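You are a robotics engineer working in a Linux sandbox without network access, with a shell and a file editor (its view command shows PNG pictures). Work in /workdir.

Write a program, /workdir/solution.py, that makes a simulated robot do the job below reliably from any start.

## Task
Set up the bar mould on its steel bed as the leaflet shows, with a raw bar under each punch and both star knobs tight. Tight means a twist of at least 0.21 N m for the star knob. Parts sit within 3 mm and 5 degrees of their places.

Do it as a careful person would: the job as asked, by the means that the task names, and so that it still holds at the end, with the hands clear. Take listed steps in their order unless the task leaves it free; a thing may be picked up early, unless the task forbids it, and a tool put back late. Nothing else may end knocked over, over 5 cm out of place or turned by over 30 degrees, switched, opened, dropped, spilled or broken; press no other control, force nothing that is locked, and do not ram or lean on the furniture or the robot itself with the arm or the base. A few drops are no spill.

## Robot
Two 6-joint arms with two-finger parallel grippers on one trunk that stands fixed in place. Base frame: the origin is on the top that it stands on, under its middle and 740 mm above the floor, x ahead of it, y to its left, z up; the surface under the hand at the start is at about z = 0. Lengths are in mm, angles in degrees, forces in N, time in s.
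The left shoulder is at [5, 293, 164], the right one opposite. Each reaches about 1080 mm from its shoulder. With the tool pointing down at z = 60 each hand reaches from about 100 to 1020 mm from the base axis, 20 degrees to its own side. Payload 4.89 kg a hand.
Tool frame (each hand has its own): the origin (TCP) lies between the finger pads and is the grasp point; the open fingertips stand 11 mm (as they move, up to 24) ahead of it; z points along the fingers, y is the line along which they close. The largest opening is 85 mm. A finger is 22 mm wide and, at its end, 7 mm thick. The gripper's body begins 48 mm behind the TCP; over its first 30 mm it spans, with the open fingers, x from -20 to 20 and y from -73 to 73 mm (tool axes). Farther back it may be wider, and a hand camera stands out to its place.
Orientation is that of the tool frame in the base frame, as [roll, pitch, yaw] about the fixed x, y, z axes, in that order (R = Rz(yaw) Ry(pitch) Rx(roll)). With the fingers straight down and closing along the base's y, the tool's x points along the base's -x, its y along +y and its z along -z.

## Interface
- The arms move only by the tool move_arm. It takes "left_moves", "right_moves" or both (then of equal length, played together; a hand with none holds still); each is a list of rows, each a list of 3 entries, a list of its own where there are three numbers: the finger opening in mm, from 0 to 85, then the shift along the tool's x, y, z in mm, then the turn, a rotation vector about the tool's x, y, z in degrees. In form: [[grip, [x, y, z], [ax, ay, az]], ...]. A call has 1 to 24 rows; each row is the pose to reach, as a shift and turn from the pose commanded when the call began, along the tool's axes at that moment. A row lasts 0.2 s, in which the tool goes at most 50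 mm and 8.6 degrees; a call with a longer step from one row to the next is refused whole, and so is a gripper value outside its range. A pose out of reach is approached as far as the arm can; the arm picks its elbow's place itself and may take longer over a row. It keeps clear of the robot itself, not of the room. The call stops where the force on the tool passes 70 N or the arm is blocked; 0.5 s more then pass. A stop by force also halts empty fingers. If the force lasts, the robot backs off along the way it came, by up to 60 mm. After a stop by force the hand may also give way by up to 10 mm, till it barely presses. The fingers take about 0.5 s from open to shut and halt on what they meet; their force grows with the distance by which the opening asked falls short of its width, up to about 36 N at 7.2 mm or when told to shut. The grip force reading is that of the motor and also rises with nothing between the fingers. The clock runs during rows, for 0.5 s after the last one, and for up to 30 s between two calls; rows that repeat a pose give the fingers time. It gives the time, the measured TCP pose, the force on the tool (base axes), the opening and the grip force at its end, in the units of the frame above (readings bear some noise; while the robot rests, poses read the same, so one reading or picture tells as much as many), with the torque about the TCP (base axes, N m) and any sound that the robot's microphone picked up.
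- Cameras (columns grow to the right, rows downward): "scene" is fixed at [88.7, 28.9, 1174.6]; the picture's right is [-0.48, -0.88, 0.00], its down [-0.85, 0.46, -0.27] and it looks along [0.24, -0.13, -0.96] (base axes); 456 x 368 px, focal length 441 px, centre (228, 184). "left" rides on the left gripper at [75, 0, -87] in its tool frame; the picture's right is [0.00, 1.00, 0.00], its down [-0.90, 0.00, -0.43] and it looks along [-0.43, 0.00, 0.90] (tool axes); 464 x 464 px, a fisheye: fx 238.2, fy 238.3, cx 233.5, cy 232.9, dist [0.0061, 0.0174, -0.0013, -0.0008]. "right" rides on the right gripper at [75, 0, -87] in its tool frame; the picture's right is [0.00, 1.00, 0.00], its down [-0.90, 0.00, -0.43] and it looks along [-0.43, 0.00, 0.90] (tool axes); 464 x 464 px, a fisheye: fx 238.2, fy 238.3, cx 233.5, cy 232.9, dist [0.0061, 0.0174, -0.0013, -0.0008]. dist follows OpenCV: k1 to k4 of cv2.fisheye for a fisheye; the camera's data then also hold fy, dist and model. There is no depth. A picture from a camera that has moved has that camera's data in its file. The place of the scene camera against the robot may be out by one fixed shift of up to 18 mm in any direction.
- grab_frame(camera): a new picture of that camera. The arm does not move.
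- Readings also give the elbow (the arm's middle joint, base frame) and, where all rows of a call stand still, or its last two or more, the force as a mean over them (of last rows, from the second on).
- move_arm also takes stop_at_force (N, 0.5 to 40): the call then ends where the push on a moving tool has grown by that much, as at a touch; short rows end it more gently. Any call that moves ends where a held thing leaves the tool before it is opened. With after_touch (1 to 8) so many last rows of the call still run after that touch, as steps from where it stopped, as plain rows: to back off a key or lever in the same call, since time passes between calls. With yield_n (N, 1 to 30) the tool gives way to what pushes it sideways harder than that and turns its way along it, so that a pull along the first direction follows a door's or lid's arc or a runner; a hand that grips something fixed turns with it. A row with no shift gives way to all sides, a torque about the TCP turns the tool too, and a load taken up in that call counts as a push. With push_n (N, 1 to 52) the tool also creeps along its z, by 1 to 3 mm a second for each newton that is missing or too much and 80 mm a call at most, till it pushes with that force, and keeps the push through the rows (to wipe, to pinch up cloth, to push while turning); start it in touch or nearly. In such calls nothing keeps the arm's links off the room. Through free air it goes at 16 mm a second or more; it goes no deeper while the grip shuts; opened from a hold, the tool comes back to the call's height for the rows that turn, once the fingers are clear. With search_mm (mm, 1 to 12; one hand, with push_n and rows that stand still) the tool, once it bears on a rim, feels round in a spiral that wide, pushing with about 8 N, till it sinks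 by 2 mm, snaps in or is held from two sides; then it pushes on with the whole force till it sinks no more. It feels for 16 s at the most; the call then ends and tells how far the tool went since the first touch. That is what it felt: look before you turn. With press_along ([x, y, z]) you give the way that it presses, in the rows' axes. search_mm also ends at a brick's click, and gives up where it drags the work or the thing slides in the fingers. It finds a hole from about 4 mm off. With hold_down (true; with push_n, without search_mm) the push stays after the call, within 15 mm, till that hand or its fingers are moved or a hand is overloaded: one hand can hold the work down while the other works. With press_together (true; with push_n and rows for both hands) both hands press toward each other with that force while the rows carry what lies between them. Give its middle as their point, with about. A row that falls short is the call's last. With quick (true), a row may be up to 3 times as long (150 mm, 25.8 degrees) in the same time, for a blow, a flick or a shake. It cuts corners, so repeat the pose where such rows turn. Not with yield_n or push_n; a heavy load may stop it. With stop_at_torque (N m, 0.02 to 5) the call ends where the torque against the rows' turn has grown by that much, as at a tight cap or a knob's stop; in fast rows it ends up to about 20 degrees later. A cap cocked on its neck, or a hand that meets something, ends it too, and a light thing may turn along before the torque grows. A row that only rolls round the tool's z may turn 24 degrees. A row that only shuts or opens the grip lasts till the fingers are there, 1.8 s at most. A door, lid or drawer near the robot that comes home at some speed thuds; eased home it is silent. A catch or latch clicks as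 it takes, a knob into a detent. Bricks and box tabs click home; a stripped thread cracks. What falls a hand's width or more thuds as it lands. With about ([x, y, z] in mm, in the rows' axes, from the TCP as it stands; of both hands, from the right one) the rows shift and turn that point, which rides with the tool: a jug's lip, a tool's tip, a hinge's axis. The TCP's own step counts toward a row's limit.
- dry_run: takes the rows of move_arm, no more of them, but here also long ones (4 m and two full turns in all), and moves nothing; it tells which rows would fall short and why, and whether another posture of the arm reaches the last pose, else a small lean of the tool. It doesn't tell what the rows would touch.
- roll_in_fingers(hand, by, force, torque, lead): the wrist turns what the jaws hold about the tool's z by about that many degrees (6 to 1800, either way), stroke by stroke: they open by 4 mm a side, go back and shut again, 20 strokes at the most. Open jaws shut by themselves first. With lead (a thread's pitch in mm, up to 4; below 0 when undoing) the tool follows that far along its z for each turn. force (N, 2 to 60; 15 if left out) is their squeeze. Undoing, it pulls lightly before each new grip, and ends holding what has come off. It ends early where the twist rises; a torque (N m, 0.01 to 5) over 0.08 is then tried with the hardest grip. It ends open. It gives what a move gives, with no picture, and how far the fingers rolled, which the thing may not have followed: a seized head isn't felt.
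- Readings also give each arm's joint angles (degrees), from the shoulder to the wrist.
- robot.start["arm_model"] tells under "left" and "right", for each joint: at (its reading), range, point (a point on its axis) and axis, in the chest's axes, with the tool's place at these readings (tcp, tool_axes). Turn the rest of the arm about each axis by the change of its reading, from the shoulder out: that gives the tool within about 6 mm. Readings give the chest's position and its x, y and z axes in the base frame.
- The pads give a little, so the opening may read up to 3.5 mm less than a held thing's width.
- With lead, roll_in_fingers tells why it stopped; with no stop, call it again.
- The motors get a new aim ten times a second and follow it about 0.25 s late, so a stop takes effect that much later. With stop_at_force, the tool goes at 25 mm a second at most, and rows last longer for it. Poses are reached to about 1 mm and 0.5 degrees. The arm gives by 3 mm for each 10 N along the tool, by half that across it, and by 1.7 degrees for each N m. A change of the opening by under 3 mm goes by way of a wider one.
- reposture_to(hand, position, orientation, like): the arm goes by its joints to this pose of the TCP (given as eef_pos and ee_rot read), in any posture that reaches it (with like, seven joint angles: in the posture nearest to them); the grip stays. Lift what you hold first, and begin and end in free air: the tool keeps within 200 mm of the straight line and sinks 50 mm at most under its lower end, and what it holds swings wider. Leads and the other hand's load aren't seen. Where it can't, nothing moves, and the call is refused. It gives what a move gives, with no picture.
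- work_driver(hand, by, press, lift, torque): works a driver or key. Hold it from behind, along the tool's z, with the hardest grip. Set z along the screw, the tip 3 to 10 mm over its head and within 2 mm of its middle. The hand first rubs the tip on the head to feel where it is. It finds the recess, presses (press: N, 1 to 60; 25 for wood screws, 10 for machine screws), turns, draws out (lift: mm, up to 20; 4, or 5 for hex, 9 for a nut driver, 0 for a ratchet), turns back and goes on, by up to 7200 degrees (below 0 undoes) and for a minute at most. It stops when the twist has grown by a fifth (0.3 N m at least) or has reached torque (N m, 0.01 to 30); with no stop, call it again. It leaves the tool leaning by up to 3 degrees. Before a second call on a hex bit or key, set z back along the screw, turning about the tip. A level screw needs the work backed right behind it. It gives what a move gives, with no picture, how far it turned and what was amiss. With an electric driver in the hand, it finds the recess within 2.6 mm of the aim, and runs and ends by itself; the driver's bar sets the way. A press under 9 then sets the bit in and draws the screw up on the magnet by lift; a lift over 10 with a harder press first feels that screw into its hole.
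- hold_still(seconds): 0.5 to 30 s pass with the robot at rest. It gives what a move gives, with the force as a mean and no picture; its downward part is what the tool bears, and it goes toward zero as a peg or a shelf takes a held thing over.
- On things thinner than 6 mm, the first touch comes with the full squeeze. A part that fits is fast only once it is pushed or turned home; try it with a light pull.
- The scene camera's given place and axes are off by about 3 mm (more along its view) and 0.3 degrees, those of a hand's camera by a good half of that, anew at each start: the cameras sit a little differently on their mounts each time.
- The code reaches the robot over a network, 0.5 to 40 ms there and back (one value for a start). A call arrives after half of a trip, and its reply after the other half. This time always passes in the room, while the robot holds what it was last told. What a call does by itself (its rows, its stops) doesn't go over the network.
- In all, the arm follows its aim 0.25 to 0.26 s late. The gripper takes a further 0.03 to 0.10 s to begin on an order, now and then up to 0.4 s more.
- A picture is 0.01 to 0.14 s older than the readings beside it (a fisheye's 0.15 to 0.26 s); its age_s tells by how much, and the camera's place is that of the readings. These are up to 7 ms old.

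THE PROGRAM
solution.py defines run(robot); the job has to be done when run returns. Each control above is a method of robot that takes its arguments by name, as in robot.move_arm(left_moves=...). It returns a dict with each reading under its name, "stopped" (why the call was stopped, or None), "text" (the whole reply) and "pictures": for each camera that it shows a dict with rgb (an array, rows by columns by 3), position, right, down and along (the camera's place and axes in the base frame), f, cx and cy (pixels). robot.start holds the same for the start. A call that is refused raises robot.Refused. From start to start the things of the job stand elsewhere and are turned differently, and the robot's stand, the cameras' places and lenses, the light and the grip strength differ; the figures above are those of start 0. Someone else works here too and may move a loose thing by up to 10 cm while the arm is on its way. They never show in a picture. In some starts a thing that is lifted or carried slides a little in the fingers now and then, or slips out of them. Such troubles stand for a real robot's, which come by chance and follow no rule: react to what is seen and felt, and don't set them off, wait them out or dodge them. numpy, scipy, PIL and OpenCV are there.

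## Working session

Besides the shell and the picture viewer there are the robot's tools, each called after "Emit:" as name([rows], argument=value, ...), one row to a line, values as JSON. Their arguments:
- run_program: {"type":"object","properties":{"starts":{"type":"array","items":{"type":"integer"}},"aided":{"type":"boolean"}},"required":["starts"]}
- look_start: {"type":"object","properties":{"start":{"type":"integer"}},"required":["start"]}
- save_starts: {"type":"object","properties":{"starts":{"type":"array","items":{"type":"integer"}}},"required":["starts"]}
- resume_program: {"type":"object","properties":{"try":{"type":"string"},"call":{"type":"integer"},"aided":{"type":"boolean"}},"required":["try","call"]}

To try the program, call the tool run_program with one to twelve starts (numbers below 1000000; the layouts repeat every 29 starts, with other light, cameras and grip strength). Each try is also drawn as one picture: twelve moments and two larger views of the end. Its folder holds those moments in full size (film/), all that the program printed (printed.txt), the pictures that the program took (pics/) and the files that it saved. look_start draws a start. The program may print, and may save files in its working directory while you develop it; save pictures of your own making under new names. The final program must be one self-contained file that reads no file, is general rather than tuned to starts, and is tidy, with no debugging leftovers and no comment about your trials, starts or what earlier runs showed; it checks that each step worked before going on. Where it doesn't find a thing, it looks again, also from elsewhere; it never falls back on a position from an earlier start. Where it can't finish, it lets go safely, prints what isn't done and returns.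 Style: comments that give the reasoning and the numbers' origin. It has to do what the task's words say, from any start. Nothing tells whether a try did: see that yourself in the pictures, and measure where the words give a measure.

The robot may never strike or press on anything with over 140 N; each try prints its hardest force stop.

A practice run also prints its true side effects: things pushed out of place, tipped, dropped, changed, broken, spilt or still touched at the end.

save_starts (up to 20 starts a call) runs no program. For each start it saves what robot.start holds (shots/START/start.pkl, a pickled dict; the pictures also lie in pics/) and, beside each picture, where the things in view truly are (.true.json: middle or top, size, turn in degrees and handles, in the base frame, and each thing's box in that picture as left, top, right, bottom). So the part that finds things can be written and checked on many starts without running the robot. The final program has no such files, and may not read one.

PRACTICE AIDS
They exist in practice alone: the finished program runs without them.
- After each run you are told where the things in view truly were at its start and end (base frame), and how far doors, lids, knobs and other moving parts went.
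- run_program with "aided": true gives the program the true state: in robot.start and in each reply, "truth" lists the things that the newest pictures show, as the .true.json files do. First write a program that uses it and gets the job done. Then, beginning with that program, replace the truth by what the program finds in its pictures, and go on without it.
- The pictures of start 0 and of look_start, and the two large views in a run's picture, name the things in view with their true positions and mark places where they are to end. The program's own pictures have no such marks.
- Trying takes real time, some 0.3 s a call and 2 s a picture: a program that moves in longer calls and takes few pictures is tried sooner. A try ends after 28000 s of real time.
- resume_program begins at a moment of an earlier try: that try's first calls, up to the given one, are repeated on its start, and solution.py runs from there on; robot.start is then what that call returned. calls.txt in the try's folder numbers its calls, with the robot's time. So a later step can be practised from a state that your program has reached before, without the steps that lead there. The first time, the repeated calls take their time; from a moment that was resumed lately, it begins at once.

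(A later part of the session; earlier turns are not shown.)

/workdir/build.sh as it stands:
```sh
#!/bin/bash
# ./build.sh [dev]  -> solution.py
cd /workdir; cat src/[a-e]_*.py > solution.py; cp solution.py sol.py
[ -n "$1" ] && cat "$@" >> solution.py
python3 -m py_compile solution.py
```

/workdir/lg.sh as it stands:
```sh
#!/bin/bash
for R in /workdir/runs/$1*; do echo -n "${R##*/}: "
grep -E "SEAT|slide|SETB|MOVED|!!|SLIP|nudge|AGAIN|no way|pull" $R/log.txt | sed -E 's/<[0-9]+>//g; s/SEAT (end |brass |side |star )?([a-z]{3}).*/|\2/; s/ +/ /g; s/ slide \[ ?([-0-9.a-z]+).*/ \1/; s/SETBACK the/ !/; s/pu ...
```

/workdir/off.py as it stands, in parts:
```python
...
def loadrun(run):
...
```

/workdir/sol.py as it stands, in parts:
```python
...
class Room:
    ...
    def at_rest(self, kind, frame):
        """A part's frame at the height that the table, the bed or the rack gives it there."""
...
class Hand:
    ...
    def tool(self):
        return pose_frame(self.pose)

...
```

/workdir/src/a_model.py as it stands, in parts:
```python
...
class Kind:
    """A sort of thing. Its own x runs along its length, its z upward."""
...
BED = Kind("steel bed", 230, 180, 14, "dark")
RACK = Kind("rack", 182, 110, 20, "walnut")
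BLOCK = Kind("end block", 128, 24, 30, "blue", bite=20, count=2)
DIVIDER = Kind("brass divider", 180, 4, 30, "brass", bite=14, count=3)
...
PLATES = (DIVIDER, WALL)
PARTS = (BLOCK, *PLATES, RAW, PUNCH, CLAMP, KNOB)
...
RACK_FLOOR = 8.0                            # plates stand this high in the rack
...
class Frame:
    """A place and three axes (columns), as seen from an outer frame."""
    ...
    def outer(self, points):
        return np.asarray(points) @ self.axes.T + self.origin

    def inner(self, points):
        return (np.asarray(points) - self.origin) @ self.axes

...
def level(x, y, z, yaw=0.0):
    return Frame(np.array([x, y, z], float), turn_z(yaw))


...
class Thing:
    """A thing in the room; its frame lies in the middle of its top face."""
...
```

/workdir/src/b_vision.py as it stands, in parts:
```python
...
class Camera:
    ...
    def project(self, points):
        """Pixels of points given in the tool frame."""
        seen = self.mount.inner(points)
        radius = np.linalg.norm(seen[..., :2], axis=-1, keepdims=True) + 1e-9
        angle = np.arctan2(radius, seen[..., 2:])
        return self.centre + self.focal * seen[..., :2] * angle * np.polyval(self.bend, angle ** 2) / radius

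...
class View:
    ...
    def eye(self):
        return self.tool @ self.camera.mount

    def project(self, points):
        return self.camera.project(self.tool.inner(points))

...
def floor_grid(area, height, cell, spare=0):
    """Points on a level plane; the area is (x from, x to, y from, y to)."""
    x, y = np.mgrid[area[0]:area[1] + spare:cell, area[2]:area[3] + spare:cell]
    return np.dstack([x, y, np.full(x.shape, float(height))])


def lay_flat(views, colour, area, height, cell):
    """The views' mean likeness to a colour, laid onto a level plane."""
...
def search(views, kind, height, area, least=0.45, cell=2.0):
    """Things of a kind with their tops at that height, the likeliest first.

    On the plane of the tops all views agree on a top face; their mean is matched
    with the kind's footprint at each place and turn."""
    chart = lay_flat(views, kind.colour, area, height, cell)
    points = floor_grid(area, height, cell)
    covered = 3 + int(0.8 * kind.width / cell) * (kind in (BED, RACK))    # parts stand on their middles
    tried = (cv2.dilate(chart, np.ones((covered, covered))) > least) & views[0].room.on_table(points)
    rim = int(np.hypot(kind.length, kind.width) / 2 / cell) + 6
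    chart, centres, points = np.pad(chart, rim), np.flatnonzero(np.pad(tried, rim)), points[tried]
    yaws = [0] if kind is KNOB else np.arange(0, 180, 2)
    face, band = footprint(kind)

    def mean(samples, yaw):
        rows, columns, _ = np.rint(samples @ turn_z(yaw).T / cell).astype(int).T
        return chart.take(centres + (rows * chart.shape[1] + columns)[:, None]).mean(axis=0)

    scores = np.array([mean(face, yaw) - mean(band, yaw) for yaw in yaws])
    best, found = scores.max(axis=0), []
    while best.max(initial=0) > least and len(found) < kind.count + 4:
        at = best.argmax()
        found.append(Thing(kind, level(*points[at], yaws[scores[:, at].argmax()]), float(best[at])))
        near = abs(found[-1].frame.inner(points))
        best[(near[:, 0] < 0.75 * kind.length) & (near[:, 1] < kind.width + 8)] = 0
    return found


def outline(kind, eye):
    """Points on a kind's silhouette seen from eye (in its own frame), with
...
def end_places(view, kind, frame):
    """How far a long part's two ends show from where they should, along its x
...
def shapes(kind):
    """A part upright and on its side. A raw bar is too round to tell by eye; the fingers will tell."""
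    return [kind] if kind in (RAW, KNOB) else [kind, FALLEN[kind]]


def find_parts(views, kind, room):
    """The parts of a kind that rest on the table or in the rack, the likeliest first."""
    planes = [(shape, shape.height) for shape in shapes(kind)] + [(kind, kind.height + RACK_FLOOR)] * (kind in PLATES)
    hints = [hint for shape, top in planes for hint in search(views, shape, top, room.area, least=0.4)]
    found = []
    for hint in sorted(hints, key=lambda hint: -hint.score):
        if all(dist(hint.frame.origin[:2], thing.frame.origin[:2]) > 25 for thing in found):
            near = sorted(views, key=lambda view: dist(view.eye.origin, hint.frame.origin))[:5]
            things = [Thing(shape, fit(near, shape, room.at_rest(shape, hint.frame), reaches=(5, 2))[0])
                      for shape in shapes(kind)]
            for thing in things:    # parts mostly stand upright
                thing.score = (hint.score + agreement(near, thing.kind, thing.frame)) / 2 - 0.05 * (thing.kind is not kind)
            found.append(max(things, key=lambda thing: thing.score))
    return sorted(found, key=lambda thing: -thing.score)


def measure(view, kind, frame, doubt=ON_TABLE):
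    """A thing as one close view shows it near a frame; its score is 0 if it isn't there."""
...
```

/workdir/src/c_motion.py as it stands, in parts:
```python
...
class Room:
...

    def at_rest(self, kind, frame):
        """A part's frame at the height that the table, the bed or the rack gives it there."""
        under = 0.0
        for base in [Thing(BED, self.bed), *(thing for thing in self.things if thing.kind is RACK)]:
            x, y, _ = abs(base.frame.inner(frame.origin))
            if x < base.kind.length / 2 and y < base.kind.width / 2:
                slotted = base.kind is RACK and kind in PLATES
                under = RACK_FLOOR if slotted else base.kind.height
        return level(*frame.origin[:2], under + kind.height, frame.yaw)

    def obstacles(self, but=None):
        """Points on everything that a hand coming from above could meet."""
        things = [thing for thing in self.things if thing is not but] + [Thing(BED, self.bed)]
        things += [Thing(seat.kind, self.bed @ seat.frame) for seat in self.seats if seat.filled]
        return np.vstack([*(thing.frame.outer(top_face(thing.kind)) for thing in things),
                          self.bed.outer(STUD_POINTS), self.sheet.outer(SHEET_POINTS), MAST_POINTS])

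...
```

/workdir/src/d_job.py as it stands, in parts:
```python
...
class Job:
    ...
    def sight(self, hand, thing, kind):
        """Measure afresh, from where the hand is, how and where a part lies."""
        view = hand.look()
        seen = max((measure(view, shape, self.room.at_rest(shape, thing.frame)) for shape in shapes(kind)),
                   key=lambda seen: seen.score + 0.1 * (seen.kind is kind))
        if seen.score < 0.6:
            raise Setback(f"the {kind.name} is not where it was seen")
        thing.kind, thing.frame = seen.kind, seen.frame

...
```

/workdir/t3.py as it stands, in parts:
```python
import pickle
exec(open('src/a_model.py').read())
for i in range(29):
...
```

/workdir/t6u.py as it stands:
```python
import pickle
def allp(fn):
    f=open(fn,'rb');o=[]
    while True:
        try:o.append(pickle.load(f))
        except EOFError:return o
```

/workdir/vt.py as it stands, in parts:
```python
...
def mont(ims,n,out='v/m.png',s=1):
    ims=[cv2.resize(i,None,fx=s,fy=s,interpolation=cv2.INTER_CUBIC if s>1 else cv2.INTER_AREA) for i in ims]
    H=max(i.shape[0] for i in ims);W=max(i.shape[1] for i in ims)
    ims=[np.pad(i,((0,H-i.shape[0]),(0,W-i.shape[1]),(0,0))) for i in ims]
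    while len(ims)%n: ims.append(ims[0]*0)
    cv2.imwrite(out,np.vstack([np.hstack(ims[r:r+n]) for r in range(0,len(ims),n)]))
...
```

```bash
cd /workdir && cat > t7.py <<'E'
from off import *
import sys, vt
from t6u import allp
ims=[]
def draw(v,kind,fr,crop=True):
    im=cv2.resize(cv2.imread(v.file),None,fx=2,fy=2,interpolation=cv2.INTER_CUBIC)
    pts,_,_=outline(kind,fr.inner(v.eye.origin))
    for u,w in v.project(fr.outer(pts)): cv2.circle(im,(int(2*u+1),int(2*w+1)),1,(0,255,0),-1)
    return im[:640,340:590] if crop else im
if __name__=='__main__':
  for run in sys.argv[1:]:
    room,V=loadrun(run); E=allp(glob.glob(f'runs/{run}*')[0]+'/ends.pkl')
    room.things=search(V[:8],RACK,RACK.height,room.area,least=0.3)[:1]
    for e in {e['n']:e for e in E}.values():
        v=V[e['n']]
        fr=Frame(*e['frame']); kind=[k for k in PARTS if k.name==e['kind']][0]
        if abs(v.tool.inner(fr.origin)[2])<40 or kind is not DIVIDER: continue
        sol.log=lambda *a:None
        t=measure(v,kind,room.at_rest(kind,fr))
        if t.score<0.9:
            sol.log=print; print(run,e['n'],fr.origin,end=''); measure(v,kind,room.at_rest(kind,fr)); print(end_places(v,kind,t.frame))
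            ims.append(draw(v,kind,t.frame))
  vt.mont(ims[:6],6)
E
python3 t7.py 028_start1 028_start3 028_start4
```

```text
028_start1 24 [392.52 219.9   38.01]  sight brass divider [392.52 219.9   38.  ] 94.11494172279598 [0.35 1.   1.   1.  ] 0.9777778 0.8394404686367986
[-4.6 -0.6]
028_start1 28 [354.58 217.44  38.  ]  sight brass divider [354.42 218.89  30.  ] 94.13755902399541 [0.8 1.  0.  1. ] 0.9777778 0.6187313901700023
[-2.8 -9.6]
028_start3 32 [365.16 262.47  30.01]  sight brass divider [365.16 262.47  30.  ] 83.8472784269847 [0. 1. 0. 1.] 0.9777778 0.8486485326079996
[7.2 7.2]
028_start3 33 [365.55 262.45  30.13]  sight brass divider [365.93 260.64  30.  ] 83.94930576946773 [0.   1.   0.35 1.  ] 0.9776897 0.6540066197993626
[12.4  4.6]
028_start3 42 [365.47 261.38  30.01]  sight brass divider [365.47 261.37  30.  ] 83.86408748593499 [0. 1. 1. 1.] 0.9777778 0.794871023919428
[7.2 0.4]
028_start3 43 [366.37 261.32  30.27]  sight brass divider [366.7  260.72  30.  ] 84.01582467731336 [0.   1.   0.05 1.  ] 0.9777778 0.6840871249639586
[12.4  5.8]
028_start3 52 [367.09 263.85  38.  ]  sight brass divider [367.3  265.26  30.  ] 83.81431036137771 [1. 1. 0. 1.] 0.9777778 0.79396078424171
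[ 0.  -9.6]
028_start4 32 [330.33 362.5   38.  ]  sight brass divider [330.53 363.94  30.  ] 78.96750413669837 [1. 1. 0. 1.] 0.9777778 0.8454503838598695
[-0.2 -8.4]
```

View /workdir/v/m.png

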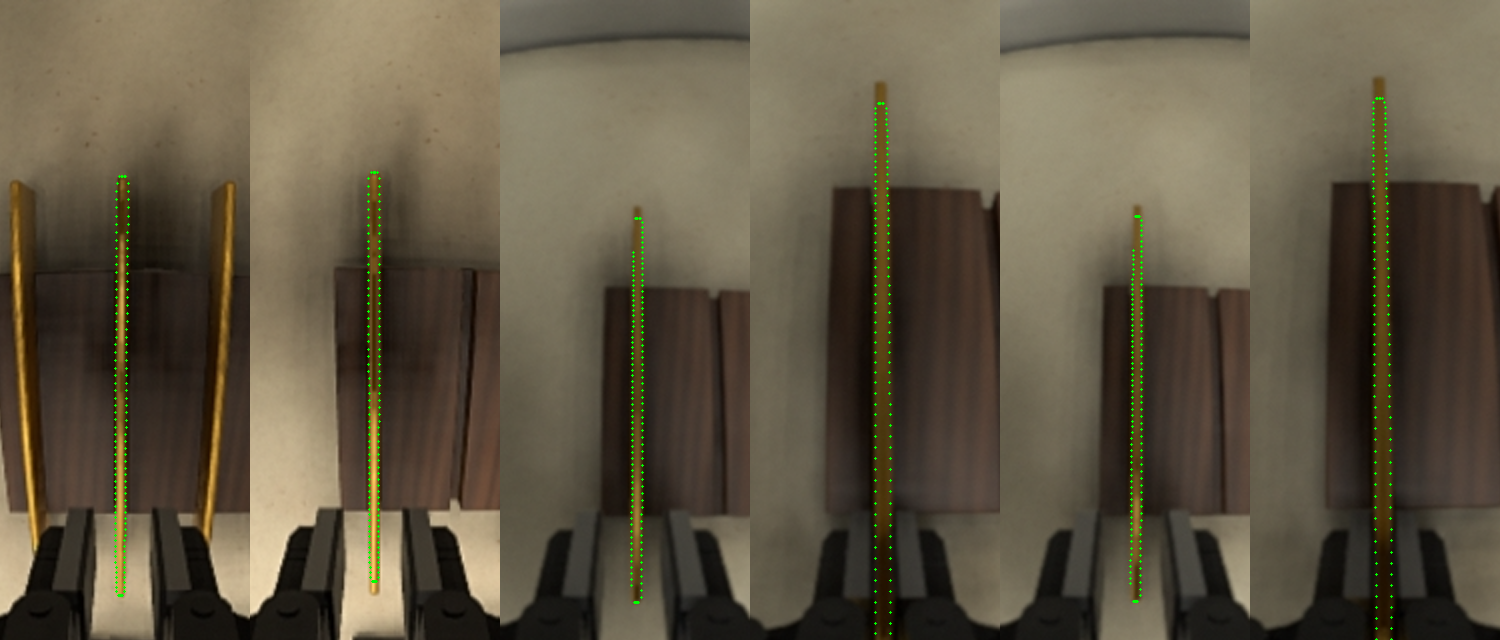

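```bash
cd /workdir && cat > t8.py <<'E'
from off import *
import vt
tr={'028_start0':(460,236),'028_start1':(431,223),'028_start3':(440,256),'028_start4':(405,348),'021_start5':(429,275)}
ims=[]
for run,t in tr.items():
    room,V=loadrun(run)
    area=(t[0]-140,t[0]+140,t[1]-120,t[1]+120)
    a=lay_flat(V[:8],'walnut',area,20,1)
    r1=search(V[:8],RACK,20,room.area,least=0.3)[0]
    near=sorted(V[:8],key=lambda v:dist(v.eye.origin[:2],t))[:2]
    b=lay_flat(near,'walnut',area,20,1)
    r2=search(near,RACK,20,room.area,least=0.3)[0]
    c=np.max([lay_flat([v],'walnut',area,20,1) for v in V[:4]],axis=0)
    print(run,r1.frame.origin[:2]-t,r2.frame.origin[:2]-t,[v.eye.origin.round() for v in near])
    ims.append(cv2.cvtColor((np.vstack([a,b,c])*255).astype(np.uint8),cv2.COLOR_GRAY2BGR))
vt.mont(ims,5)
E
python3 t8.py
```

```text
028_start0 [-14.   0.] [-14.   0.] [array([495., 292., 400.]), array([330., 301., 409.])]
028_start1 [21.  1.] [ 1. -1.] [array([494., 291., 399.]), array([330., 302., 410.])]
028_start3 [18. -2.] [18. -2.] [array([494., 288., 398.]), array([328., 298., 408.])]
028_start4 [17. -4.] [17. -4.] [array([330., 302., 409.]), array([496., 291., 397.])]
021_start5 [-15.   1.] [-15.   1.] [array([494., 289., 398.]), array([329., 299., 408.])]
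```

View /workdir/v/m.png

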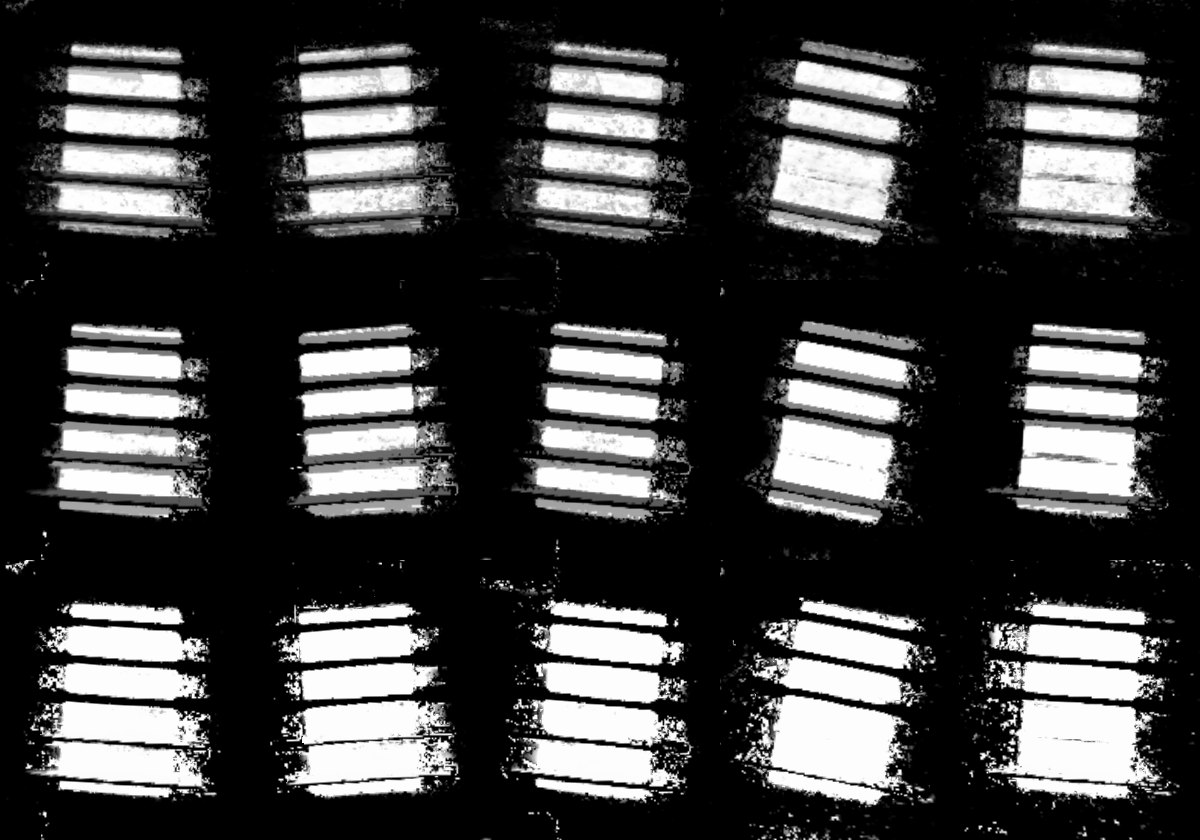

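```bash
cd /workdir && python3 - <<'E'
s=open('src/b_vision.py').read()
s=s.replace('''    points = floor_grid(area, height, cell)
    covered = 3 + int(0.8 * kind.width / cell) * (kind in (BED, RACK))    # parts stand on their middles
''','''    if kind is RACK:    # its plates cut it into stripes
        chart = cv2.morphologyEx(chart, cv2.MORPH_CLOSE, np.ones((11, 11)))
    points = floor_grid(area, height, cell)
    covered = int(0.8 * kind.width / cell) if kind is BED else 3    # the mould stands on its middle
''')
s=s.replace("room.at_rest(shape, hint.frame)","room.rests(shape, hint.frame)[-1]")
s=s.replace("def find_parts(views, kind, room):\n    \"\"\"The parts of a kind that rest on the table or in the rack, the likeliest first.\"\"\"","def find_parts(views, kind, room):\n    \"\"\"The parts of a kind that rest on the table or in the rack, the likeliest first.\"\"\"")
open('src/b_vision.py','w').write(s)
s=open('src/a_model.py').read()
s=s.replace('Kind("rack", 182,','Kind("rack", 190,')
open('src/a_model.py','w').write(s)
s=open('src/c_motion.py').read()
old=s[s.index("    def at_rest"):s.index("    def obstacles")]
new='''    def rests(self, kind, frame):
        """A part's frame at each height that it can rest at there, the table's first."""
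        floors = [0.0]
        for base in [Thing(BED, self.bed), *(thing for thing in self.things if thing.kind is RACK)]:
            if (abs(base.frame.inner(frame.origin)[:2]) < (base.kind.length / 2 + 2, base.kind.width / 2 + 2)).all():
                floors.append(RACK_FLOOR if base.kind is RACK and kind in PLATES else base.kind.height)
        return [level(*frame.origin[:2], floor + kind.height, frame.yaw) for floor in floors]

'''
s=s.replace(old,new)
open('src/c_motion.py','w').write(s)
s=open('src/d_job.py').read()
s=s.replace("measure(view, shape, self.room.at_rest(shape, thing.frame)) for shape in shapes(kind)),","measure(view, shape, frame) for shape in shapes(kind) for frame in self.room.rests(shape, thing.frame)),")
open('src/d_job.py','w').write(s)
E
./build.sh dev.py; python3 t8.py | cut -c1-40
```

```text
028_start0 [-2.  0.] [-2.  0.] [array([4
028_start1 [-1.  1.] [-1. -1.] [array([4
028_start3 [2. 0.] [ 4. -2.] [array([494
028_start4 [1. 0.] [1. 0.] [array([330.,
021_start5 [ 1. -1.] [3. 1.] [array([494
```

Emit:
run_program(starts=[2,6,7,8,9,10,11,12])

```text
start 2: the program ran to its end; ended at 309 s after 192 calls; force stops 0; side effects: none; picture: runs/029_start2/film.png
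truly, at the start (base frame, mm): steel mould bed middle [391.0, 28.0, 41.0], turned -90.0 degrees; slotted end block middle [42.0, 277.0, 15.0], turned 1.0 degrees; slotted end block middle [172.0, 244.0, 15.0], turned -171.0 degrees; brass divider middle [287.0, 318.0, 23.0], turned -100.0 degrees; brass divider middle [325.0, 311.0, 23.0], turned -100.0 degrees; brass divider middle [362.0, 304.0, 23.0], turned -100.0 degrees; thick side wall middle [400.0, 298.0, 23.0], turned -100.0 degrees; thick side wall middle [522.0, 350.0, 15.0], turned 89.0 degrees; wooden punch middle [351.0, -250.0, 16.0], turned -95.0 degrees; wooden punch middle [401.0, -268.0, 16.0], turned -88.0 degrees; raw paste bar middle [252.0, -287.0, 6.0], turned -87.0 degrees; wooden punch middle [452.0, -266.0, 16.0], turned -92.0 degrees; raw paste bar middle [307.0, -218.0, 6.0], turned -90.0 degrees; wooden punch middle [600.0, -328.0, 16.0], turned -11.0 degrees; red clamp bar middle [149.0, 40.0, 7.0], turned -92.0 degrees; star knob middle [48.0, -270.0, 11.0], turned 81.0 degrees
truly, at the end (base frame, mm): steel mould bed middle [391.0, 28.0, 41.0], turned -90.0 degrees; slotted end block middle [42.0, 277.0, 15.0], turned 1.0 degrees; slotted end block middle [392.0, 123.0, 29.0], turned 90.0 degrees; brass divider middle [287.0, 318.0, 23.0], turned -100.0 degrees; brass divider middle [325.0, 311.0, 23.0], turned -100.0 degrees; brass divider middle [362.0, 304.0, 23.0], turned -100.0 degrees; thick side wall middle [400.0, 298.0, 23.0], turned -100.0 degrees; thick side wall middle [522.0, 350.0, 15.0], turned 89.0 degrees; raw paste bar middle [140.0, -100.0, 6.0], turned -82.0 degrees; wooden punch middle [351.0, -250.0, 16.0], turned -95.0 degrees; raw paste bar middle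 [199.0, -232.0, 6.0], turned -96.0 degrees; wooden punch middle [401.0, -268.0, 16.0], turned -88.0 degrees; raw paste bar middle [252.0, -287.0, 6.0], turned -87.0 degrees; wooden punch middle [452.0, -266.0, 16.0], turned -92.0 degrees; raw paste bar middle [307.0, -218.0, 6.0], turned -90.0 degrees; wooden punch middle [600.0, -328.0, 16.0], turned -11.0 degrees

start 6: the program crashed; ended at 1253 s after 979 calls; force stops 0; side effects: none; picture: runs/029_start6/film.png
truly, at the start (base frame, mm): steel mould bed middle [446.0, 32.0, 41.0], turned -93.0 degrees; slotted end block middle [249.0, 241.0, 15.0], turned 31.0 degrees; slotted end block middle [116.0, 293.0, 15.0], turned 81.0 degrees; brass divider middle [348.0, 291.0, 23.0], turned -86.0 degrees; brass divider middle [386.0, 294.0, 23.0], turned -86.0 degrees; brass divider middle [424.0, 296.0, 23.0], turned -86.0 degrees; thick side wall middle [462.0, 299.0, 23.0], turned -86.0 degrees; thick side wall middle [500.0, 301.0, 23.0], turned -86.0 degrees; raw paste bar middle [153.0, -295.0, 6.0], turned 68.0 degrees; wooden punch middle [396.0, -250.0, 16.0], turned -82.0 degrees; raw paste bar middle [232.0, -164.0, 6.0], turned -86.0 degrees; wooden punch middle [443.0, -205.0, 16.0], turned -90.0 degrees; raw paste bar middle [293.0, -239.0, 6.0], turned -93.0 degrees; wooden punch middle [487.0, -227.0, 16.0], turned -97.0 degrees; raw paste bar middle [338.0, -215.0, 6.0], turned -94.0 degrees; wooden punch middle [601.0, -310.0, 16.0], turned 81.0 degrees
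truly, at the end (base frame, mm): steel mould bed middle [445.0, 32.0, 41.0], turned -93.0 degrees; slotted end block middle [451.0, 127.0, 29.0], turned 87.0 degrees; slotted end block middle [440.0, -63.0, 29.0], turned -94.0 degrees; brass divider middle [446.0, 32.0, 29.0], turned -93.0 degrees; brass divider middle [468.0, 30.0, 29.0], turned -93.0 degrees; brass divider middle [423.0, 33.0, 29.0], turned -93.0 degrees; thick side wall middle [493.0, 29.0, 29.0], turned -93.0 degrees; thick side wall middle [398.0, 35.0, 29.0], turned -93.0 degrees; wooden punch middle [412.0, 35.0, 42.0], turned -94.0 degrees; wooden punch middle [434.0, 33.0, 42.0], turned -93.0 degrees; wooden punch middle [457.0, 32.0, 42.0], turned -93.0 degrees; wooden punch middle [480.0, 31.0, 42.0], turned 87.0 degrees; red clamp bar middle [445.0, 33.0, 65.0], turned -93.0 degrees; star knob middle [520.0, 27.0, 82.0], turned 148.0 degrees; star knob middle [370.0, 36.0, 83.0], turned 153.0 degrees; leaflet middle [655.0, 26.0, 133.0], turned -90.0 degrees
Traceback (most recent call last):
  File "solution.py", line 1485, in run
    job.tighten()
    ~~~~~~~~~~~^^
  File "solution.py", line 1385, in tighten
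    raise Setback("the star knobs did not get tight")
<run_path>.Setback: the star knobs did not get tight

start 7: the program crashed; ended at 1332 s after 1017 calls; force stops 0; side effects: none; picture: runs/029_start7/film.png
truly, at the start (base frame, mm): steel mould bed middle [437.0, 25.0, 41.0], turned -84.0 degrees; slotted end block middle [251.0, 239.0, 15.0], turned -91.0 degrees; slotted end block middle [250.0, 377.0, 15.0], turned -20.0 degrees; brass divider middle [364.0, 316.0, 23.0], turned -73.0 degrees; brass divider middle [400.0, 327.0, 23.0], turned -73.0 degrees; brass divider middle [437.0, 338.0, 23.0], turned -73.0 degrees; thick side wall middle [473.0, 349.0, 23.0], turned -73.0 degrees; thick side wall middle [565.0, 410.0, 15.0], turned -89.0 degrees; raw paste bar middle [216.0, -272.0, 6.0], turned -83.0 degrees; wooden punch middle [400.0, -251.0, 16.0], turned -90.0 degrees; raw paste bar middle [306.0, -200.0, 6.0], turned 94.0 degrees; wooden punch middle [449.0, -243.0, 16.0], turned -86.0 degrees; raw paste bar middle [122.0, -284.0, 6.0], turned 57.0 degrees; wooden punch middle [494.0, -331.0, 16.0], turned 92.0 degrees; raw paste bar middle [348.0, -203.0, 6.0], turned -92.0 degrees; wooden punch middle [539.0, -205.0, 16.0], turned -90.0 degrees
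truly, at the end (base frame, mm): steel mould bed middle [437.0, 26.0, 41.0], turned -84.0 degrees; slotted end block middle [427.0, 121.0, 29.0], turned 96.0 degrees; slotted end block middle [446.0, -69.0, 29.0], turned -84.0 degrees; brass divider middle [459.0, 27.0, 29.0], turned -84.0 degrees; brass divider middle [437.0, 25.0, 29.0], turned -84.0 degrees; brass divider middle [414.0, 23.0, 29.0], turned -84.0 degrees; thick side wall middle [390.0, 20.0, 29.0], turned -84.0 degrees; thick side wall middle [484.0, 30.0, 29.0], turned -84.0 degrees; wooden punch middle [471.0, 30.0, 42.0], turned -84.0 degrees; wooden punch middle [448.0, 28.0, 42.0], turned -84.0 degrees; wooden punch middle [425.0, 26.0, 42.0], turned 96.0 degrees; wooden punch middle [403.0, 24.0, 42.0], turned -85.0 degrees; red clamp bar middle [438.0, 27.0, 64.0], turned -84.0 degrees; star knob middle [362.0, 19.0, 83.0], turned -49.0 degrees; star knob middle [511.0, 33.0, 82.0], turned 88.0 degrees; leaflet middle [664.0, 45.0, 133.0], turned -90.0 degrees
Traceback (most recent call last):
  File "solution.py", line 1485, in run
    job.tighten()
    ~~~~~~~~~~~^^
  File "solution.py", line 1385, in tighten
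    raise Setback("the star knobs did not get tight")
<run_path>.Setback: the star knobs did not get tight

start 8: the program crashed; ended at 1200 s after 915 calls; force stops 0; side effects: none; picture: runs/029_start8/film.png
truly, at the start (base frame, mm): steel mould bed middle [399.0, 72.0, 41.0], turned -91.0 degrees; slotted end block middle [153.0, 217.0, 15.0], turned 59.0 degrees; slotted end block middle [307.0, 281.0, 15.0], turned -11.0 degrees; brass divider middle [370.0, 338.0, 23.0], turned -88.0 degrees; brass divider middle [408.0, 339.0, 23.0], turned -88.0 degrees; brass divider middle [446.0, 341.0, 23.0], turned -88.0 degrees; thick side wall middle [484.0, 342.0, 23.0], turned -88.0 degrees; thick side wall middle [522.0, 344.0, 23.0], turned -88.0 degrees; raw paste bar middle [209.0, -207.0, 6.0], turned -85.0 degrees; wooden punch middle [410.0, -170.0, 16.0], turned -53.0 degrees; raw paste bar middle [251.0, -202.0, 6.0], turned -87.0 degrees; wooden punch middle [156.0, -272.0, 16.0], turned -98.0 degrees; raw paste bar middle [303.0, -226.0, 6.0], turned -80.0 degrees; wooden punch middle [500.0, -230.0, 16.0], turned -87.0 degrees; raw paste bar middle [117.0, -39.0, 6.0], turned -108.0 degrees; wooden punch middle [617.0, -304.0, 16.0], turned 59.0 degrees
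truly, at the end (base frame, mm): steel mould bed middle [399.0, 71.0, 41.0], turned -91.0 degrees; slotted end block middle [397.0, -24.0, 29.0], turned -91.0 degrees; slotted end block middle [400.0, 167.0, 29.0], turned 89.0 degrees; brass divider middle [399.0, 72.0, 29.0], turned -91.0 degrees; brass divider middle [421.0, 71.0, 29.0], turned -91.0 degrees; brass divider middle [376.0, 71.0, 29.0], turned -91.0 degrees; thick side wall middle [446.0, 70.0, 29.0], turned -91.0 degrees; thick side wall middle [351.0, 72.0, 29.0], turned -91.0 degrees; wooden punch middle [388.0, 72.0, 42.0], turned -91.0 degrees; wooden punch middle [365.0, 73.0, 42.0], turned -91.0 degrees; wooden punch middle [410.0, 72.0, 42.0], turned -91.0 degrees; wooden punch middle [433.0, 71.0, 42.0], turned 89.0 degrees; red clamp bar middle [400.0, 72.0, 64.0], turned 89.0 degrees; star knob middle [474.0, 70.0, 82.0], turned 145.0 degrees; star knob middle [324.0, 72.0, 83.0], turned -130.0 degrees; leaflet middle [642.0, 21.0, 133.0], turned -86.0 degrees
Traceback (most recent call last):
  File "solution.py", line 1485, in run
    job.tighten()
    ~~~~~~~~~~~^^
  File "solution.py", line 1385, in tighten
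    raise Setback("the star knobs did not get tight")
<run_path>.Setback: the star knobs did not get tight

start 9: the program crashed; ended at 1221 s after 917 calls; force stops 0; side effects: none; picture: runs/029_start9/film.png
truly, at the start (base frame, mm): steel mould bed middle [429.0, -76.0, 41.0], turned -78.0 degrees; slotted end block middle [136.0, 83.0, 15.0], turned -23.0 degrees; slotted end block middle [234.0, 187.0, 15.0], turned 92.0 degrees; brass divider middle [374.0, 280.0, 23.0], turned -108.0 degrees; brass divider middle [410.0, 268.0, 23.0], turned -108.0 degrees; brass divider middle [446.0, 257.0, 23.0], turned -108.0 degrees; thick side wall middle [482.0, 245.0, 23.0], turned -108.0 degrees; thick side wall middle [519.0, 233.0, 23.0], turned -108.0 degrees; raw paste bar middle [70.0, -158.0, 6.0], turned 114.0 degrees; wooden punch middle [389.0, -308.0, 16.0], turned -87.0 degrees; raw paste bar middle [237.0, -278.0, 6.0], turned -103.0 degrees; wooden punch middle [440.0, -309.0, 16.0], turned -95.0 degrees; raw paste bar middle [304.0, -340.0, 6.0], turned -90.0 degrees; wooden punch middle [498.0, -307.0, 16.0], turned -89.0 degrees; raw paste bar middle [346.0, -305.0, 6.0], turned -90.0 degrees; wooden punch middle [539.0, -340.0, 16.0], turned -88.0 degrees
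truly, at the end (base frame, mm): steel mould bed middle [428.0, -77.0, 41.0], turned -78.0 degrees; slotted end block middle [409.0, 17.0, 29.0], turned 102.0 degrees; slotted end block middle [448.0, -170.0, 29.0], turned -78.0 degrees; brass divider middle [451.0, -72.0, 29.0], turned -78.0 degrees; brass divider middle [429.0, -77.0, 29.0], turned -78.0 degrees; brass divider middle [407.0, -82.0, 29.0], turned -78.0 degrees; thick side wall middle [475.0, -66.0, 29.0], turned -78.0 degrees; thick side wall middle [382.0, -86.0, 29.0], turned -78.0 degrees; wooden punch middle [439.0, -73.0, 42.0], turned -78.0 degrees; wooden punch middle [417.0, -78.0, 42.0], turned -78.0 degrees; wooden punch middle [396.0, -84.0, 42.0], turned -78.0 degrees; wooden punch middle [462.0, -69.0, 42.0], turned -78.0 degrees; red clamp bar middle [428.0, -76.0, 64.0], turned 102.0 degrees; star knob middle [355.0, -92.0, 83.0], turned -144.0 degrees; star knob middle [502.0, -61.0, 82.0], turned -136.0 degrees; leaflet middle [664.0, -55.0, 133.0], turned -90.0 degrees
Traceback (most recent call last):
  File "solution.py", line 1485, in run
    job.tighten()
    ~~~~~~~~~~~^^
  File "solution.py", line 1385, in tighten
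    raise Setback("the star knobs did not get tight")
<run_path>.Setback: the star knobs did not get tight

start 10: the program crashed; ended at 78 s after 51 calls; force stops 0; side effects: none; picture: runs/029_start10/film.png
truly, at the start (base frame, mm): steel mould bed middle [352.0, -77.0, 41.0], turned -90.0 degrees; slotted end block middle [109.0, 224.0, 15.0], turned -156.0 degrees; slotted end block middle [198.0, 164.0, 15.0], turned -5.0 degrees; brass divider middle [327.0, 207.0, 23.0], turned -62.0 degrees; brass divider middle [360.0, 225.0, 23.0], turned -62.0 degrees; brass divider middle [394.0, 243.0, 23.0], turned -62.0 degrees; thick side wall middle [427.0, 261.0, 23.0], turned -62.0 degrees; thick side wall middle [461.0, 279.0, 23.0], turned -62.0 degrees; raw paste bar middle [148.0, -304.0, 6.0], turned -90.0 degrees; wooden punch middle [484.0, -124.0, 16.0], turned -92.0 degrees; raw paste bar middle [213.0, -289.0, 6.0], turned -74.0 degrees; wooden punch middle [364.0, -346.0, 16.0], turned -83.0 degrees; raw paste bar middle [59.0, -188.0, 6.0], turned 135.0 degrees; wooden punch middle [433.0, -314.0, 16.0], turned -80.0 degrees; raw paste bar middle [289.0, -400.0, 6.0], turned 79.0 degrees; wooden punch middle [485.0, -317.0, 16.0], turned -91.0 degrees
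truly, at the end (base frame, mm): steel mould bed middle [352.0, -77.0, 41.0], turned -90.0 degrees; slotted end block middle [109.0, 224.0, 15.0], turned -156.0 degrees; slotted end block middle [198.0, 164.0, 15.0], turned -5.0 degrees; brass divider middle [327.0, 207.0, 23.0], turned -62.0 degrees; brass divider middle [360.0, 225.0, 23.0], turned -62.0 degrees; brass divider middle [394.0, 243.0, 23.0], turned -62.0 degrees; thick side wall middle [427.0, 261.0, 23.0], turned -62.0 degrees; thick side wall middle [461.0, 279.0, 23.0], turned -62.0 degrees; raw paste bar middle [148.0, -304.0, 6.0], turned -90.0 degrees; wooden punch middle [484.0, -124.0, 16.0], turned -92.0 degrees; raw paste bar middle [213.0, -289.0, 6.0], turned -74.0 degrees; wooden punch middle [364.0, -346.0, 16.0], turned -83.0 degrees; raw paste bar middle [59.0, -188.0, 6.0], turned 135.0 degrees; wooden punch middle [433.0, -314.0, 16.0], turned -80.0 degrees; raw paste bar middle [289.0, -400.0, 6.0], turned 79.0 degrees; wooden punch middle [485.0, -317.0, 16.0], turned -91.0 degrees
Traceback (most recent call last):
  File "solution.py", line 1476, in run
    job.fill(seat)
    ~~~~~~~~^^^^^^
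  File "solution.py", line 1441, in fill
    hand = self.take(seat)
  File "solution.py", line 1205, in take
    grip, ready = self.approach([thing for thing in things if thing.kind is not seat.kind] or things, seat)
                  ~~~~~~~~~~~~~^^^^^^^^^^^^^^^^^^^^^^^^^^^^^^^^^^^^^^^^^^^^^^^^^^^^^^^^^^^^^^^^^^^^^^^^^^^^
  File "solution.py", line 1193, in approach
    if hand.make_room(hover, grip.pose()):
       ~~~~~~~~~~~~~~^^^^^^^^^^^^^^^^^^^^
  File "solution.py", line 993, in make_room
    other.travel(park)
    ~~~~~~~~~~~~^^^^^^
  File "solution.py", line 981, in travel
    raise Setback(f"there is no free way for the {self.name} arm")
<run_path>.Setback: there is no free way for the left arm

During handling of the above exception, another exception occurred:

Traceback (most recent call last):
  File "solution.py", line 1481, in run
    job.survey()
    ~~~~~~~~~~^^
  File "solution.py", line 1122, in survey
    hand.travel(hand.parks[0])
    ~~~~~~~~~~~^^^^^^^^^^^^^^^
  File "solution.py", line 981, in travel
    raise Setback(f"there is no free way for the {self.name} arm")
<run_path>.Setback: there is no free way for the left arm

start 11: the program crashed; ended at 1299 s after 977 calls; force stops 0; side effects: none; picture: runs/029_start11/film.png
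truly, at the start (base frame, mm): steel mould bed middle [368.0, -92.0, 41.0], turned -90.0 degrees; slotted end block middle [91.0, 119.0, 15.0], turned 8.0 degrees; slotted end block middle [210.0, 286.0, 15.0], turned 170.0 degrees; brass divider middle [279.0, 244.0, 23.0], turned -94.0 degrees; brass divider middle [317.0, 242.0, 23.0], turned -94.0 degrees; brass divider middle [355.0, 240.0, 23.0], turned -94.0 degrees; thick side wall middle [393.0, 237.0, 23.0], turned -94.0 degrees; thick side wall middle [431.0, 235.0, 23.0], turned -94.0 degrees; raw paste bar middle [94.0, -229.0, 6.0], turned -22.0 degrees; wooden punch middle [435.0, -310.0, 16.0], turned -90.0 degrees; raw paste bar middle [202.0, -305.0, 6.0], turned -90.0 degrees; wooden punch middle [375.0, -340.0, 16.0], turned -101.0 degrees; raw paste bar middle [250.0, -332.0, 6.0], turned 89.0 degrees; wooden punch middle [585.0, -385.0, 16.0], turned 100.0 degrees; raw paste bar middle [312.0, -314.0, 6.0], turned -80.0 degrees; wooden punch middle [515.0, -348.0, 16.0], turned -79.0 degrees
truly, at the end (base frame, mm): steel mould bed middle [367.0, -92.0, 41.0], turned -90.0 degrees; slotted end block middle [366.0, 4.0, 29.0], turned 90.0 degrees; slotted end block middle [368.0, -187.0, 29.0], turned -90.0 degrees; brass divider middle [344.0, -92.0, 29.0], turned -90.0 degrees; brass divider middle [390.0, -92.0, 29.0], turned -90.0 degrees; brass divider middle [367.0, -91.0, 29.0], turned -90.0 degrees; thick side wall middle [320.0, -92.0, 29.0], turned -90.0 degrees; thick side wall middle [414.0, -93.0, 29.0], turned -90.0 degrees; wooden punch middle [378.0, -92.0, 42.0], turned -90.0 degrees; wooden punch middle [333.0, -92.0, 42.0], turned -90.0 degrees; wooden punch middle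 [356.0, -91.0, 42.0], turned 90.0 degrees; wooden punch middle [401.0, -91.0, 42.0], turned -90.0 degrees; red clamp bar middle [367.0, -91.0, 64.0], turned -90.0 degrees; star knob middle [442.0, -91.0, 82.0], turned 128.0 degrees; star knob middle [292.0, -92.0, 83.0], turned 129.0 degrees; leaflet middle [615.0, -28.0, 133.0], turned -89.0 degrees
Traceback (most recent call last):
  File "solution.py", line 1485, in run
    job.tighten()
    ~~~~~~~~~~~^^
  File "solution.py", line 1385, in tighten
    raise Setback("the star knobs did not get tight")
<run_path>.Setback: the star knobs did not get tight

start 12: the program crashed; ended at 824 s after 655 calls; force stops 0; side effects: mould punch4 is still touched; picture: runs/029_start12/film.png
truly, at the start (base frame, mm): steel mould bed middle [449.0, -32.0, 41.0], turned -87.0 degrees; slotted end block middle [52.0, 122.0, 15.0], turned 137.0 degrees; slotted end block middle [173.0, 118.0, 15.0], turned -159.0 degrees; brass divider middle [329.0, 206.0, 23.0], turned -74.0 degrees; brass divider middle [366.0, 217.0, 23.0], turned -74.0 degrees; brass divider middle [402.0, 227.0, 23.0], turned -74.0 degrees; thick side wall middle [439.0, 238.0, 23.0], turned -74.0 degrees; thick side wall middle [475.0, 249.0, 23.0], turned -74.0 degrees; raw paste bar middle [200.0, -342.0, 6.0], turned -84.0 degrees; wooden punch middle [397.0, -276.0, 16.0], turned -95.0 degrees; raw paste bar middle [265.0, -273.0, 6.0], turned -92.0 degrees; wooden punch middle [448.0, -294.0, 16.0], turned -90.0 degrees; raw paste bar middle [234.0, -95.0, 6.0], turned 86.0 degrees; wooden punch middle [492.0, -273.0, 16.0], turned -89.0 degrees; raw paste bar middle [316.0, -235.0, 6.0], turned -84.0 degrees; wooden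 punch middle [539.0, -305.0, 16.0], turned -90.0 degrees
truly, at the end (base frame, mm): steel mould bed middle [449.0, -32.0, 41.0], turned -87.0 degrees; slotted end block middle [455.0, -127.0, 29.0], turned -87.0 degrees; slotted end block middle [444.0, 63.0, 29.0], turned 93.0 degrees; brass divider middle [449.0, -34.0, 29.0], turned -87.0 degrees; brass divider middle [427.0, -34.0, 29.0], turned -87.0 degrees; thick side wall middle [402.0, -34.0, 29.0], turned -87.0 degrees; thick side wall middle [497.0, -29.0, 29.0], turned -87.0 degrees; raw paste bar middle [415.0, -35.0, 20.0], turned -87.0 degrees; wooden punch middle [484.0, -28.0, 51.0], turned -87.0 degrees; wooden punch middle [438.0, -34.0, 42.0], turned -87.0 degrees; wooden punch middle [461.0, -31.0, 42.0], turned -87.0 degrees; wooden punch middle [485.0, -30.0, 105.0], turned -86.0 degrees; red clamp bar middle [97.0, -187.0, 7.0], turned -175.0 degrees; star knob middle [301.0, 15.0, 11.0], turned -44.0 degrees; star knob middle [142.0, -43.0, 11.0], turned -11.0 degrees; leaflet middle [665.0, -61.0, 133.0], turned -89.0 degrees
Traceback (most recent call last):
  File "solution.py", line 1476, in run
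    job.fill(seat)
    ~~~~~~~~^^^^^^
  File "solution.py", line 1444, in fill
    home = self.insert(hand, seat)
  File "solution.py", line 1317, in insert
    hand.line_up(shifted(home, (seat.travel + 5) * UP))
    ~~~~~~~~~~~~^^^^^^^^^^^^^^^^^^^^^^^^^^^^^^^^^^^^^^^
  File "solution.py", line 899, in line_up
    self.go(goal, pace=8)
    ~~~~~~~^^^^^^^^^^^^^^
  File "solution.py", line 892, in go
    raise Setback(f"the {self.name} arm was held up ({stop or 'out of reach'})")
<run_path>.Setback: the right arm was held up (out of reach)

During handling of the above exception, another exception occurred:

Traceback (most recent call last):
  File "solution.py", line 1480, in run
    job.free_hands()
    ~~~~~~~~~~~~~~^^
  File "solution.py", line 1463, in free_hands
    hand.go(at_least(hand.aim, min(hand.aim[2] + 50, 140)), pace=12)
    ~~~~~~~^^^^^^^^^^^^^^^^^^^^^^^^^^^^^^^^^^^^^^^^^^^^^^^^^^^^^^^^^
  File "solution.py", line 892, in go
    raise Setback(f"the {self.name} arm was held up ({stop or 'out of reach'})")
<run_path>.Setback: the right arm was held up (out of reach)
```

```bash
cd /workdir; ./lg.sh 029
```

```text
029_start10: |blo no way [311.01 -74.95 159.07 179.99 0. -0.01] [430. 300. 520. 180. 0. 180.] [np.float64(30.0), np.float64(-13.088295829373294)] !re is no free way for the left arm no way [311.01 -74.95 159.07 179.99 0. -0.01] [430. 300. 520. 180. 0. 180.] [np.float64(30.0), np.float64(-13.088295829373294)]
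  File "solution.py", line 981, in travel
    raise Setback(f"there is no free way for the {self.name} arm")
<run_path>.Setback: there is no free way for the left arm
029_start11: |blo 0.6|blo SLIP 35 -> [212. 302. 110.] 2.20  ! end block slipped out of the fingers|blo -0.4|div -1.8|div -0.6|div -1.8|wal 1.6|wal 0.|raw 0.|raw 0.2|raw 0.|raw 0.|pun -0.2|pun -0.2|pun 0.|pun ! punch is not where it was seen|pun 0.|cla 0.|kno 0. p-9.4|kno 0. p-6.8|tig
  File "solution.py", line 1385, in tighten
    raise Setback("the star knobs did not get tight")
<run_path>.Setback: the star knobs did not get tight
029_start12: |blo SLIP 109 -> [230. 73. 121.] 2.80 stopped in row 12  ! end block slipped out of the fingers|blo -0.4|blo -0.6|div 0.4|div 0.|div 0.|wal 0.2|wal 0.8|raw 0.|raw -0.2|raw 0.2|raw 0.|pun ! fingers missed the punch|pun 1.6|pun 0.|pun 1.4 ! punch did not sink into its channel|pun 1.2 ! right arm was held up (out of reach)
  File "solution.py", line 892, in go
    raise Setback(f"the {self.name} arm was held up ({stop or 'out of reach'})")
<run_path>.Setback: the right arm was held up (out of reach)
029_start2: |blo -0.2|blo ! end block is not where it was seen|blo ! end block is not where it was seen|blo ! end block is not where it was seen
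029_start6: |blo 0.2|blo -0.4|div 0.|div 0.|div 0.2|wal 0.|wal 0.2|raw 0.|raw -0.2|raw 0.|raw -6. ! raw bar slid in the fingers|raw -0.2|pun ! fingers missed the punch|pun 1.8|pun -0.2|pun 0.2|pun 1.2|cla 0.2|kno 0. p-8.5|kno 0. p-4.7|tig
  File "solution.py", line 1385, in tighten
    raise Setback("the star knobs did not get tight")
<run_path>.Setback: the star knobs did not get tight
029_start7: |blo 0.2|blo -0.2|div -0.8|div 0.|div -0.2|wal 1.4|wal 1.8|raw 0.|raw 0.|raw 0.2|raw -0.4|pun -0.2|pun 0.|pun 0.4|pun -0.4|cla 0.|kno 0. p-5.2|kno 0. p-1.3 p-2.8 p-2.9 ! star knob did not go in|kno 0. p-9.1|tig
  File "solution.py", line 1385, in tighten
    raise Setback("the star knobs did not get tight")
<run_path>.Setback: the star knobs did not get tight
029_start8: |blo -0.2|blo -0.4|div 0.2|div 0.2|div 0.|wal 0.|wal 0.2|raw -1.|raw -0.2|raw -1.|raw 0.2|pun 1.4|pun 0.|pun no way [ 625.51 -291.05 120.25 179.93 -0.03 238.87] [399.82 111.62 159. 180. 0. 268.98] [np.float64(30.0), np.float64(30.0)] !re is no free way for the right arm|pun 0.|pun 0.2|cla 0.2|kno 0. p-7.1|kno 0. p-5.4|tig
  File "solution.py", line 1385, in tighten
    raise Setback("the star knobs did not get tight")
<run_path>.Setback: the star knobs did not get tight
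029_start9: |blo 0.|blo 0.|div 0.6|div SLIP 49 -> [370. 266. 123.] 2.20  ! brass divider slipped out of the fingers|div 0.6|div 0.2|wal -4.|wal -0.4|raw -1.2|raw -0.2|raw -0.2|raw 0.|pun 1.2|pun -0.2|pun -0.2|pun 0.|cla 0.|kno 0. p-8.4|kno 0. p-7.7|tig
  File "solution.py", line 1385, in tighten
    raise Setback("the star knobs did not get tight")
<run_path>.Setback: the star knobs did not get tight
```

```bash
cd /workdir && grep -A200 "SEAT star" runs/029_start6/log.txt | grep -E "screw [0-9]|insert|pull" | cut -c1-150 | sed 's/  */ /g' | head -34
```

```text
 insert 7.30 True
 screw 288.00 288.00 [ -0.2 0.5 -1. 0.1 0.2 -288. ] [-0.1 1.1 -0.9] [ 0.05 -0.02 0.01] 33.00
 pull [ 3.2 5.8 -8.5]
 screw 288.00 288.00 [ -0.3 0.1 -1. 0.5 0.1 -287.7] [-0.2 0.5 -0.3] [ 0. -0.05 -0.02] 32.50
 screw 288.00 288.00 [ 0.1 0.8 -0.8 0.4 0. -287.9] [-1. 4.4 0. ] [ 0.12 -0.1 -0.01] 32.70
 screw 288.00 288.00 [ 0. 0.5 0.2 0.4 0.1 -287.9] [-1.8 3.9 2.8] [ 0.1 -0.03 0.03] 33.00
 screw 288.00 288.00 [ -0.4 0.2 -0.7 0.4 0.2 -287.8] [ 0.1 -0.5 -0.5] [-0.03 -0.01 -0.01] 32.70
 screw 288.00 288.00 [ -0.3 0.1 -0.1 0.3 -0.1 -288.1] [ 0.7 3.7 -0.3] [0.03 0.02 0.05] 32.90
 screw 257.86 257.86 [ -0.3 -0.1 -0.4 0.2 -0.1 -257.9] [-2.6 0.8 1.3] [ 0.03 -0.04 0.05] 32.90
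 insert 8.51 True
 screw 288.00 288.00 [ -0.8 -0.3 -1.6 0.1 -0.1 -288.1] [-4.3 -2.5 1.7] [-0.01 -0.01 0.04] 32.80
 pull [-4.6 -1.2 -4.7]
 screw 288.00 288.00 [ -0.5 1.4 -1.1 0.1 -0.3 -288.3] [-1.2 2.8 0.2] [0.1 0. 0.01] 32.70
 screw 288.00 288.00 [ -0.3 1.6 -1.5 0.2 -0.3 -288. ] [-2.1 4.3 0.6] [ 0.1 -0.05 0.03] 32.90
 screw 288.00 288.00 [ -0.5 1.9 -1.7 0.1 -0.5 -288. ] [-4.4 3.3 0.8] [0.09 0.16 0. ] 32.80
 screw 288.00 288.00 [ -0.5 1.6 -0.5 0.1 -0.3 -288.1] [-3.3 3.8 1.5] [0.15 0.11 0.01] 32.40
 screw 288.00 288.00 [ -0.4 0.8 -1.6 0.1 -0.1 -287.9] [-5.2 1.2 1. ] [ 0.05 -0.08 0. ] 33.00
 screw 288.00 288.00 [ -0.4 1.4 -1.8 0.1 -0.4 -288. ] [-2.5 5.2 -0.3] [-0.02 -0.04 0. ] 32.70
 screw 288.00 288.00 [ -0.4 1.2 -1.1 0.2 -0.3 -288.2] [-3. 4.6 0.6] [ 0.03 -0.08 0.09] 32.90
 screw 30.27 30.27 [ 0.2 -0.7 -1. -0.2 -0.2 -30. ] [-0.9 0.4 0.1] [-0.1 -0.02 0.14] 33.10
 screw 144.00 144.00 [ 0.81 -0.21 -0.16 -0.13 -0.06 -143.52] [4.5 2. 1.5] [-0.06 0.02 0.22] 32.60
 screw 144.00 48.12 [ -1.64 -0.2 0.2 -0.1 -0.27 -48.12] [ 1.1 -0.3 -0.4] [ 0.01 0.01 -0.3 ] 31.00
 screw 144.00 56.75 [ 0.32 0.06 0. 0. 0.37 -56.75] [-1.4 -0.8 0.9] [-0.07 -0.05 0.02] 31.60
 screw 144.00 17.19 [ -1.42 -0.55 -0.36 -0.1 -0.33 -17.19] [-1.4 0.5 0.6] [-0.07 0.14 0.03] 31.10
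 screw 144.00 15.59 [ 0.91 -0.63 0.24 0.2 0.24 -15.59] [-0.2 1.6 -0.8] [-0.06 -0.09 -0.11] 31.40
 screw 144.00 26.69 [ -1.25 -0.03 -0.09 -0.26 -0.06 -26.69] [-0.8 1.1 -0.4] [ 0.13 -0.2 -0.07] 31.60
 screw 144.00 16.71 [ -0. -0.74 1.1 0.17 0.04 -16.71] [-0.2 0.2 0.6] [-0.04 0.01 -0.16] 31.70
 screw 144.00 19.13 [ -1.22 0.51 -0.22 -0.16 -0.26 -19.13] [ 0.2 -1. -0.2] [ 0.08 0.39 -0.24] 31.30
 screw 144.00 21.12 [ 0.52 0.28 -0.8 -0.16 -0.1 -21.12] [-0.5 1.3 0.5] [-0.04 0.02 -0.02] 31.70
 screw 144.00 24.97 [ -1.54 -0.03 0.18 -0.1 -0.03 -24.97] [-2.4 0.5 2. ] [-0.23 0. 0.03] 31.50
 screw 144.00 16.02 [ 0.5 0.11 0.87 0.07 0.07 -16.02] [ 0.9 -0.2 1.6] [ 0. 0.13 -0.19] 31.50
 screw 144.00 22.39 [ -1.51 0.04 0.31 -0.36 0.1 -22.39] [ 1.1 0.8 -0.1] [ 0.16 0.02 -0.19] 31.30
 screw 144.00 17.03 [ 0.77 -0.83 -0.26 0.1 -0.16 -17.03] [ 0.4 -0.7 0.3] [-0.13 -0.04 -0.02] 31.30
 screw 144.00 25.53 [ -0.85 -0.43 -0.32 -0.2 -0.16 -25.53] [-1.1 -0.6 -0.5] [-0.05 -0.23 -0.05] 31.70
```

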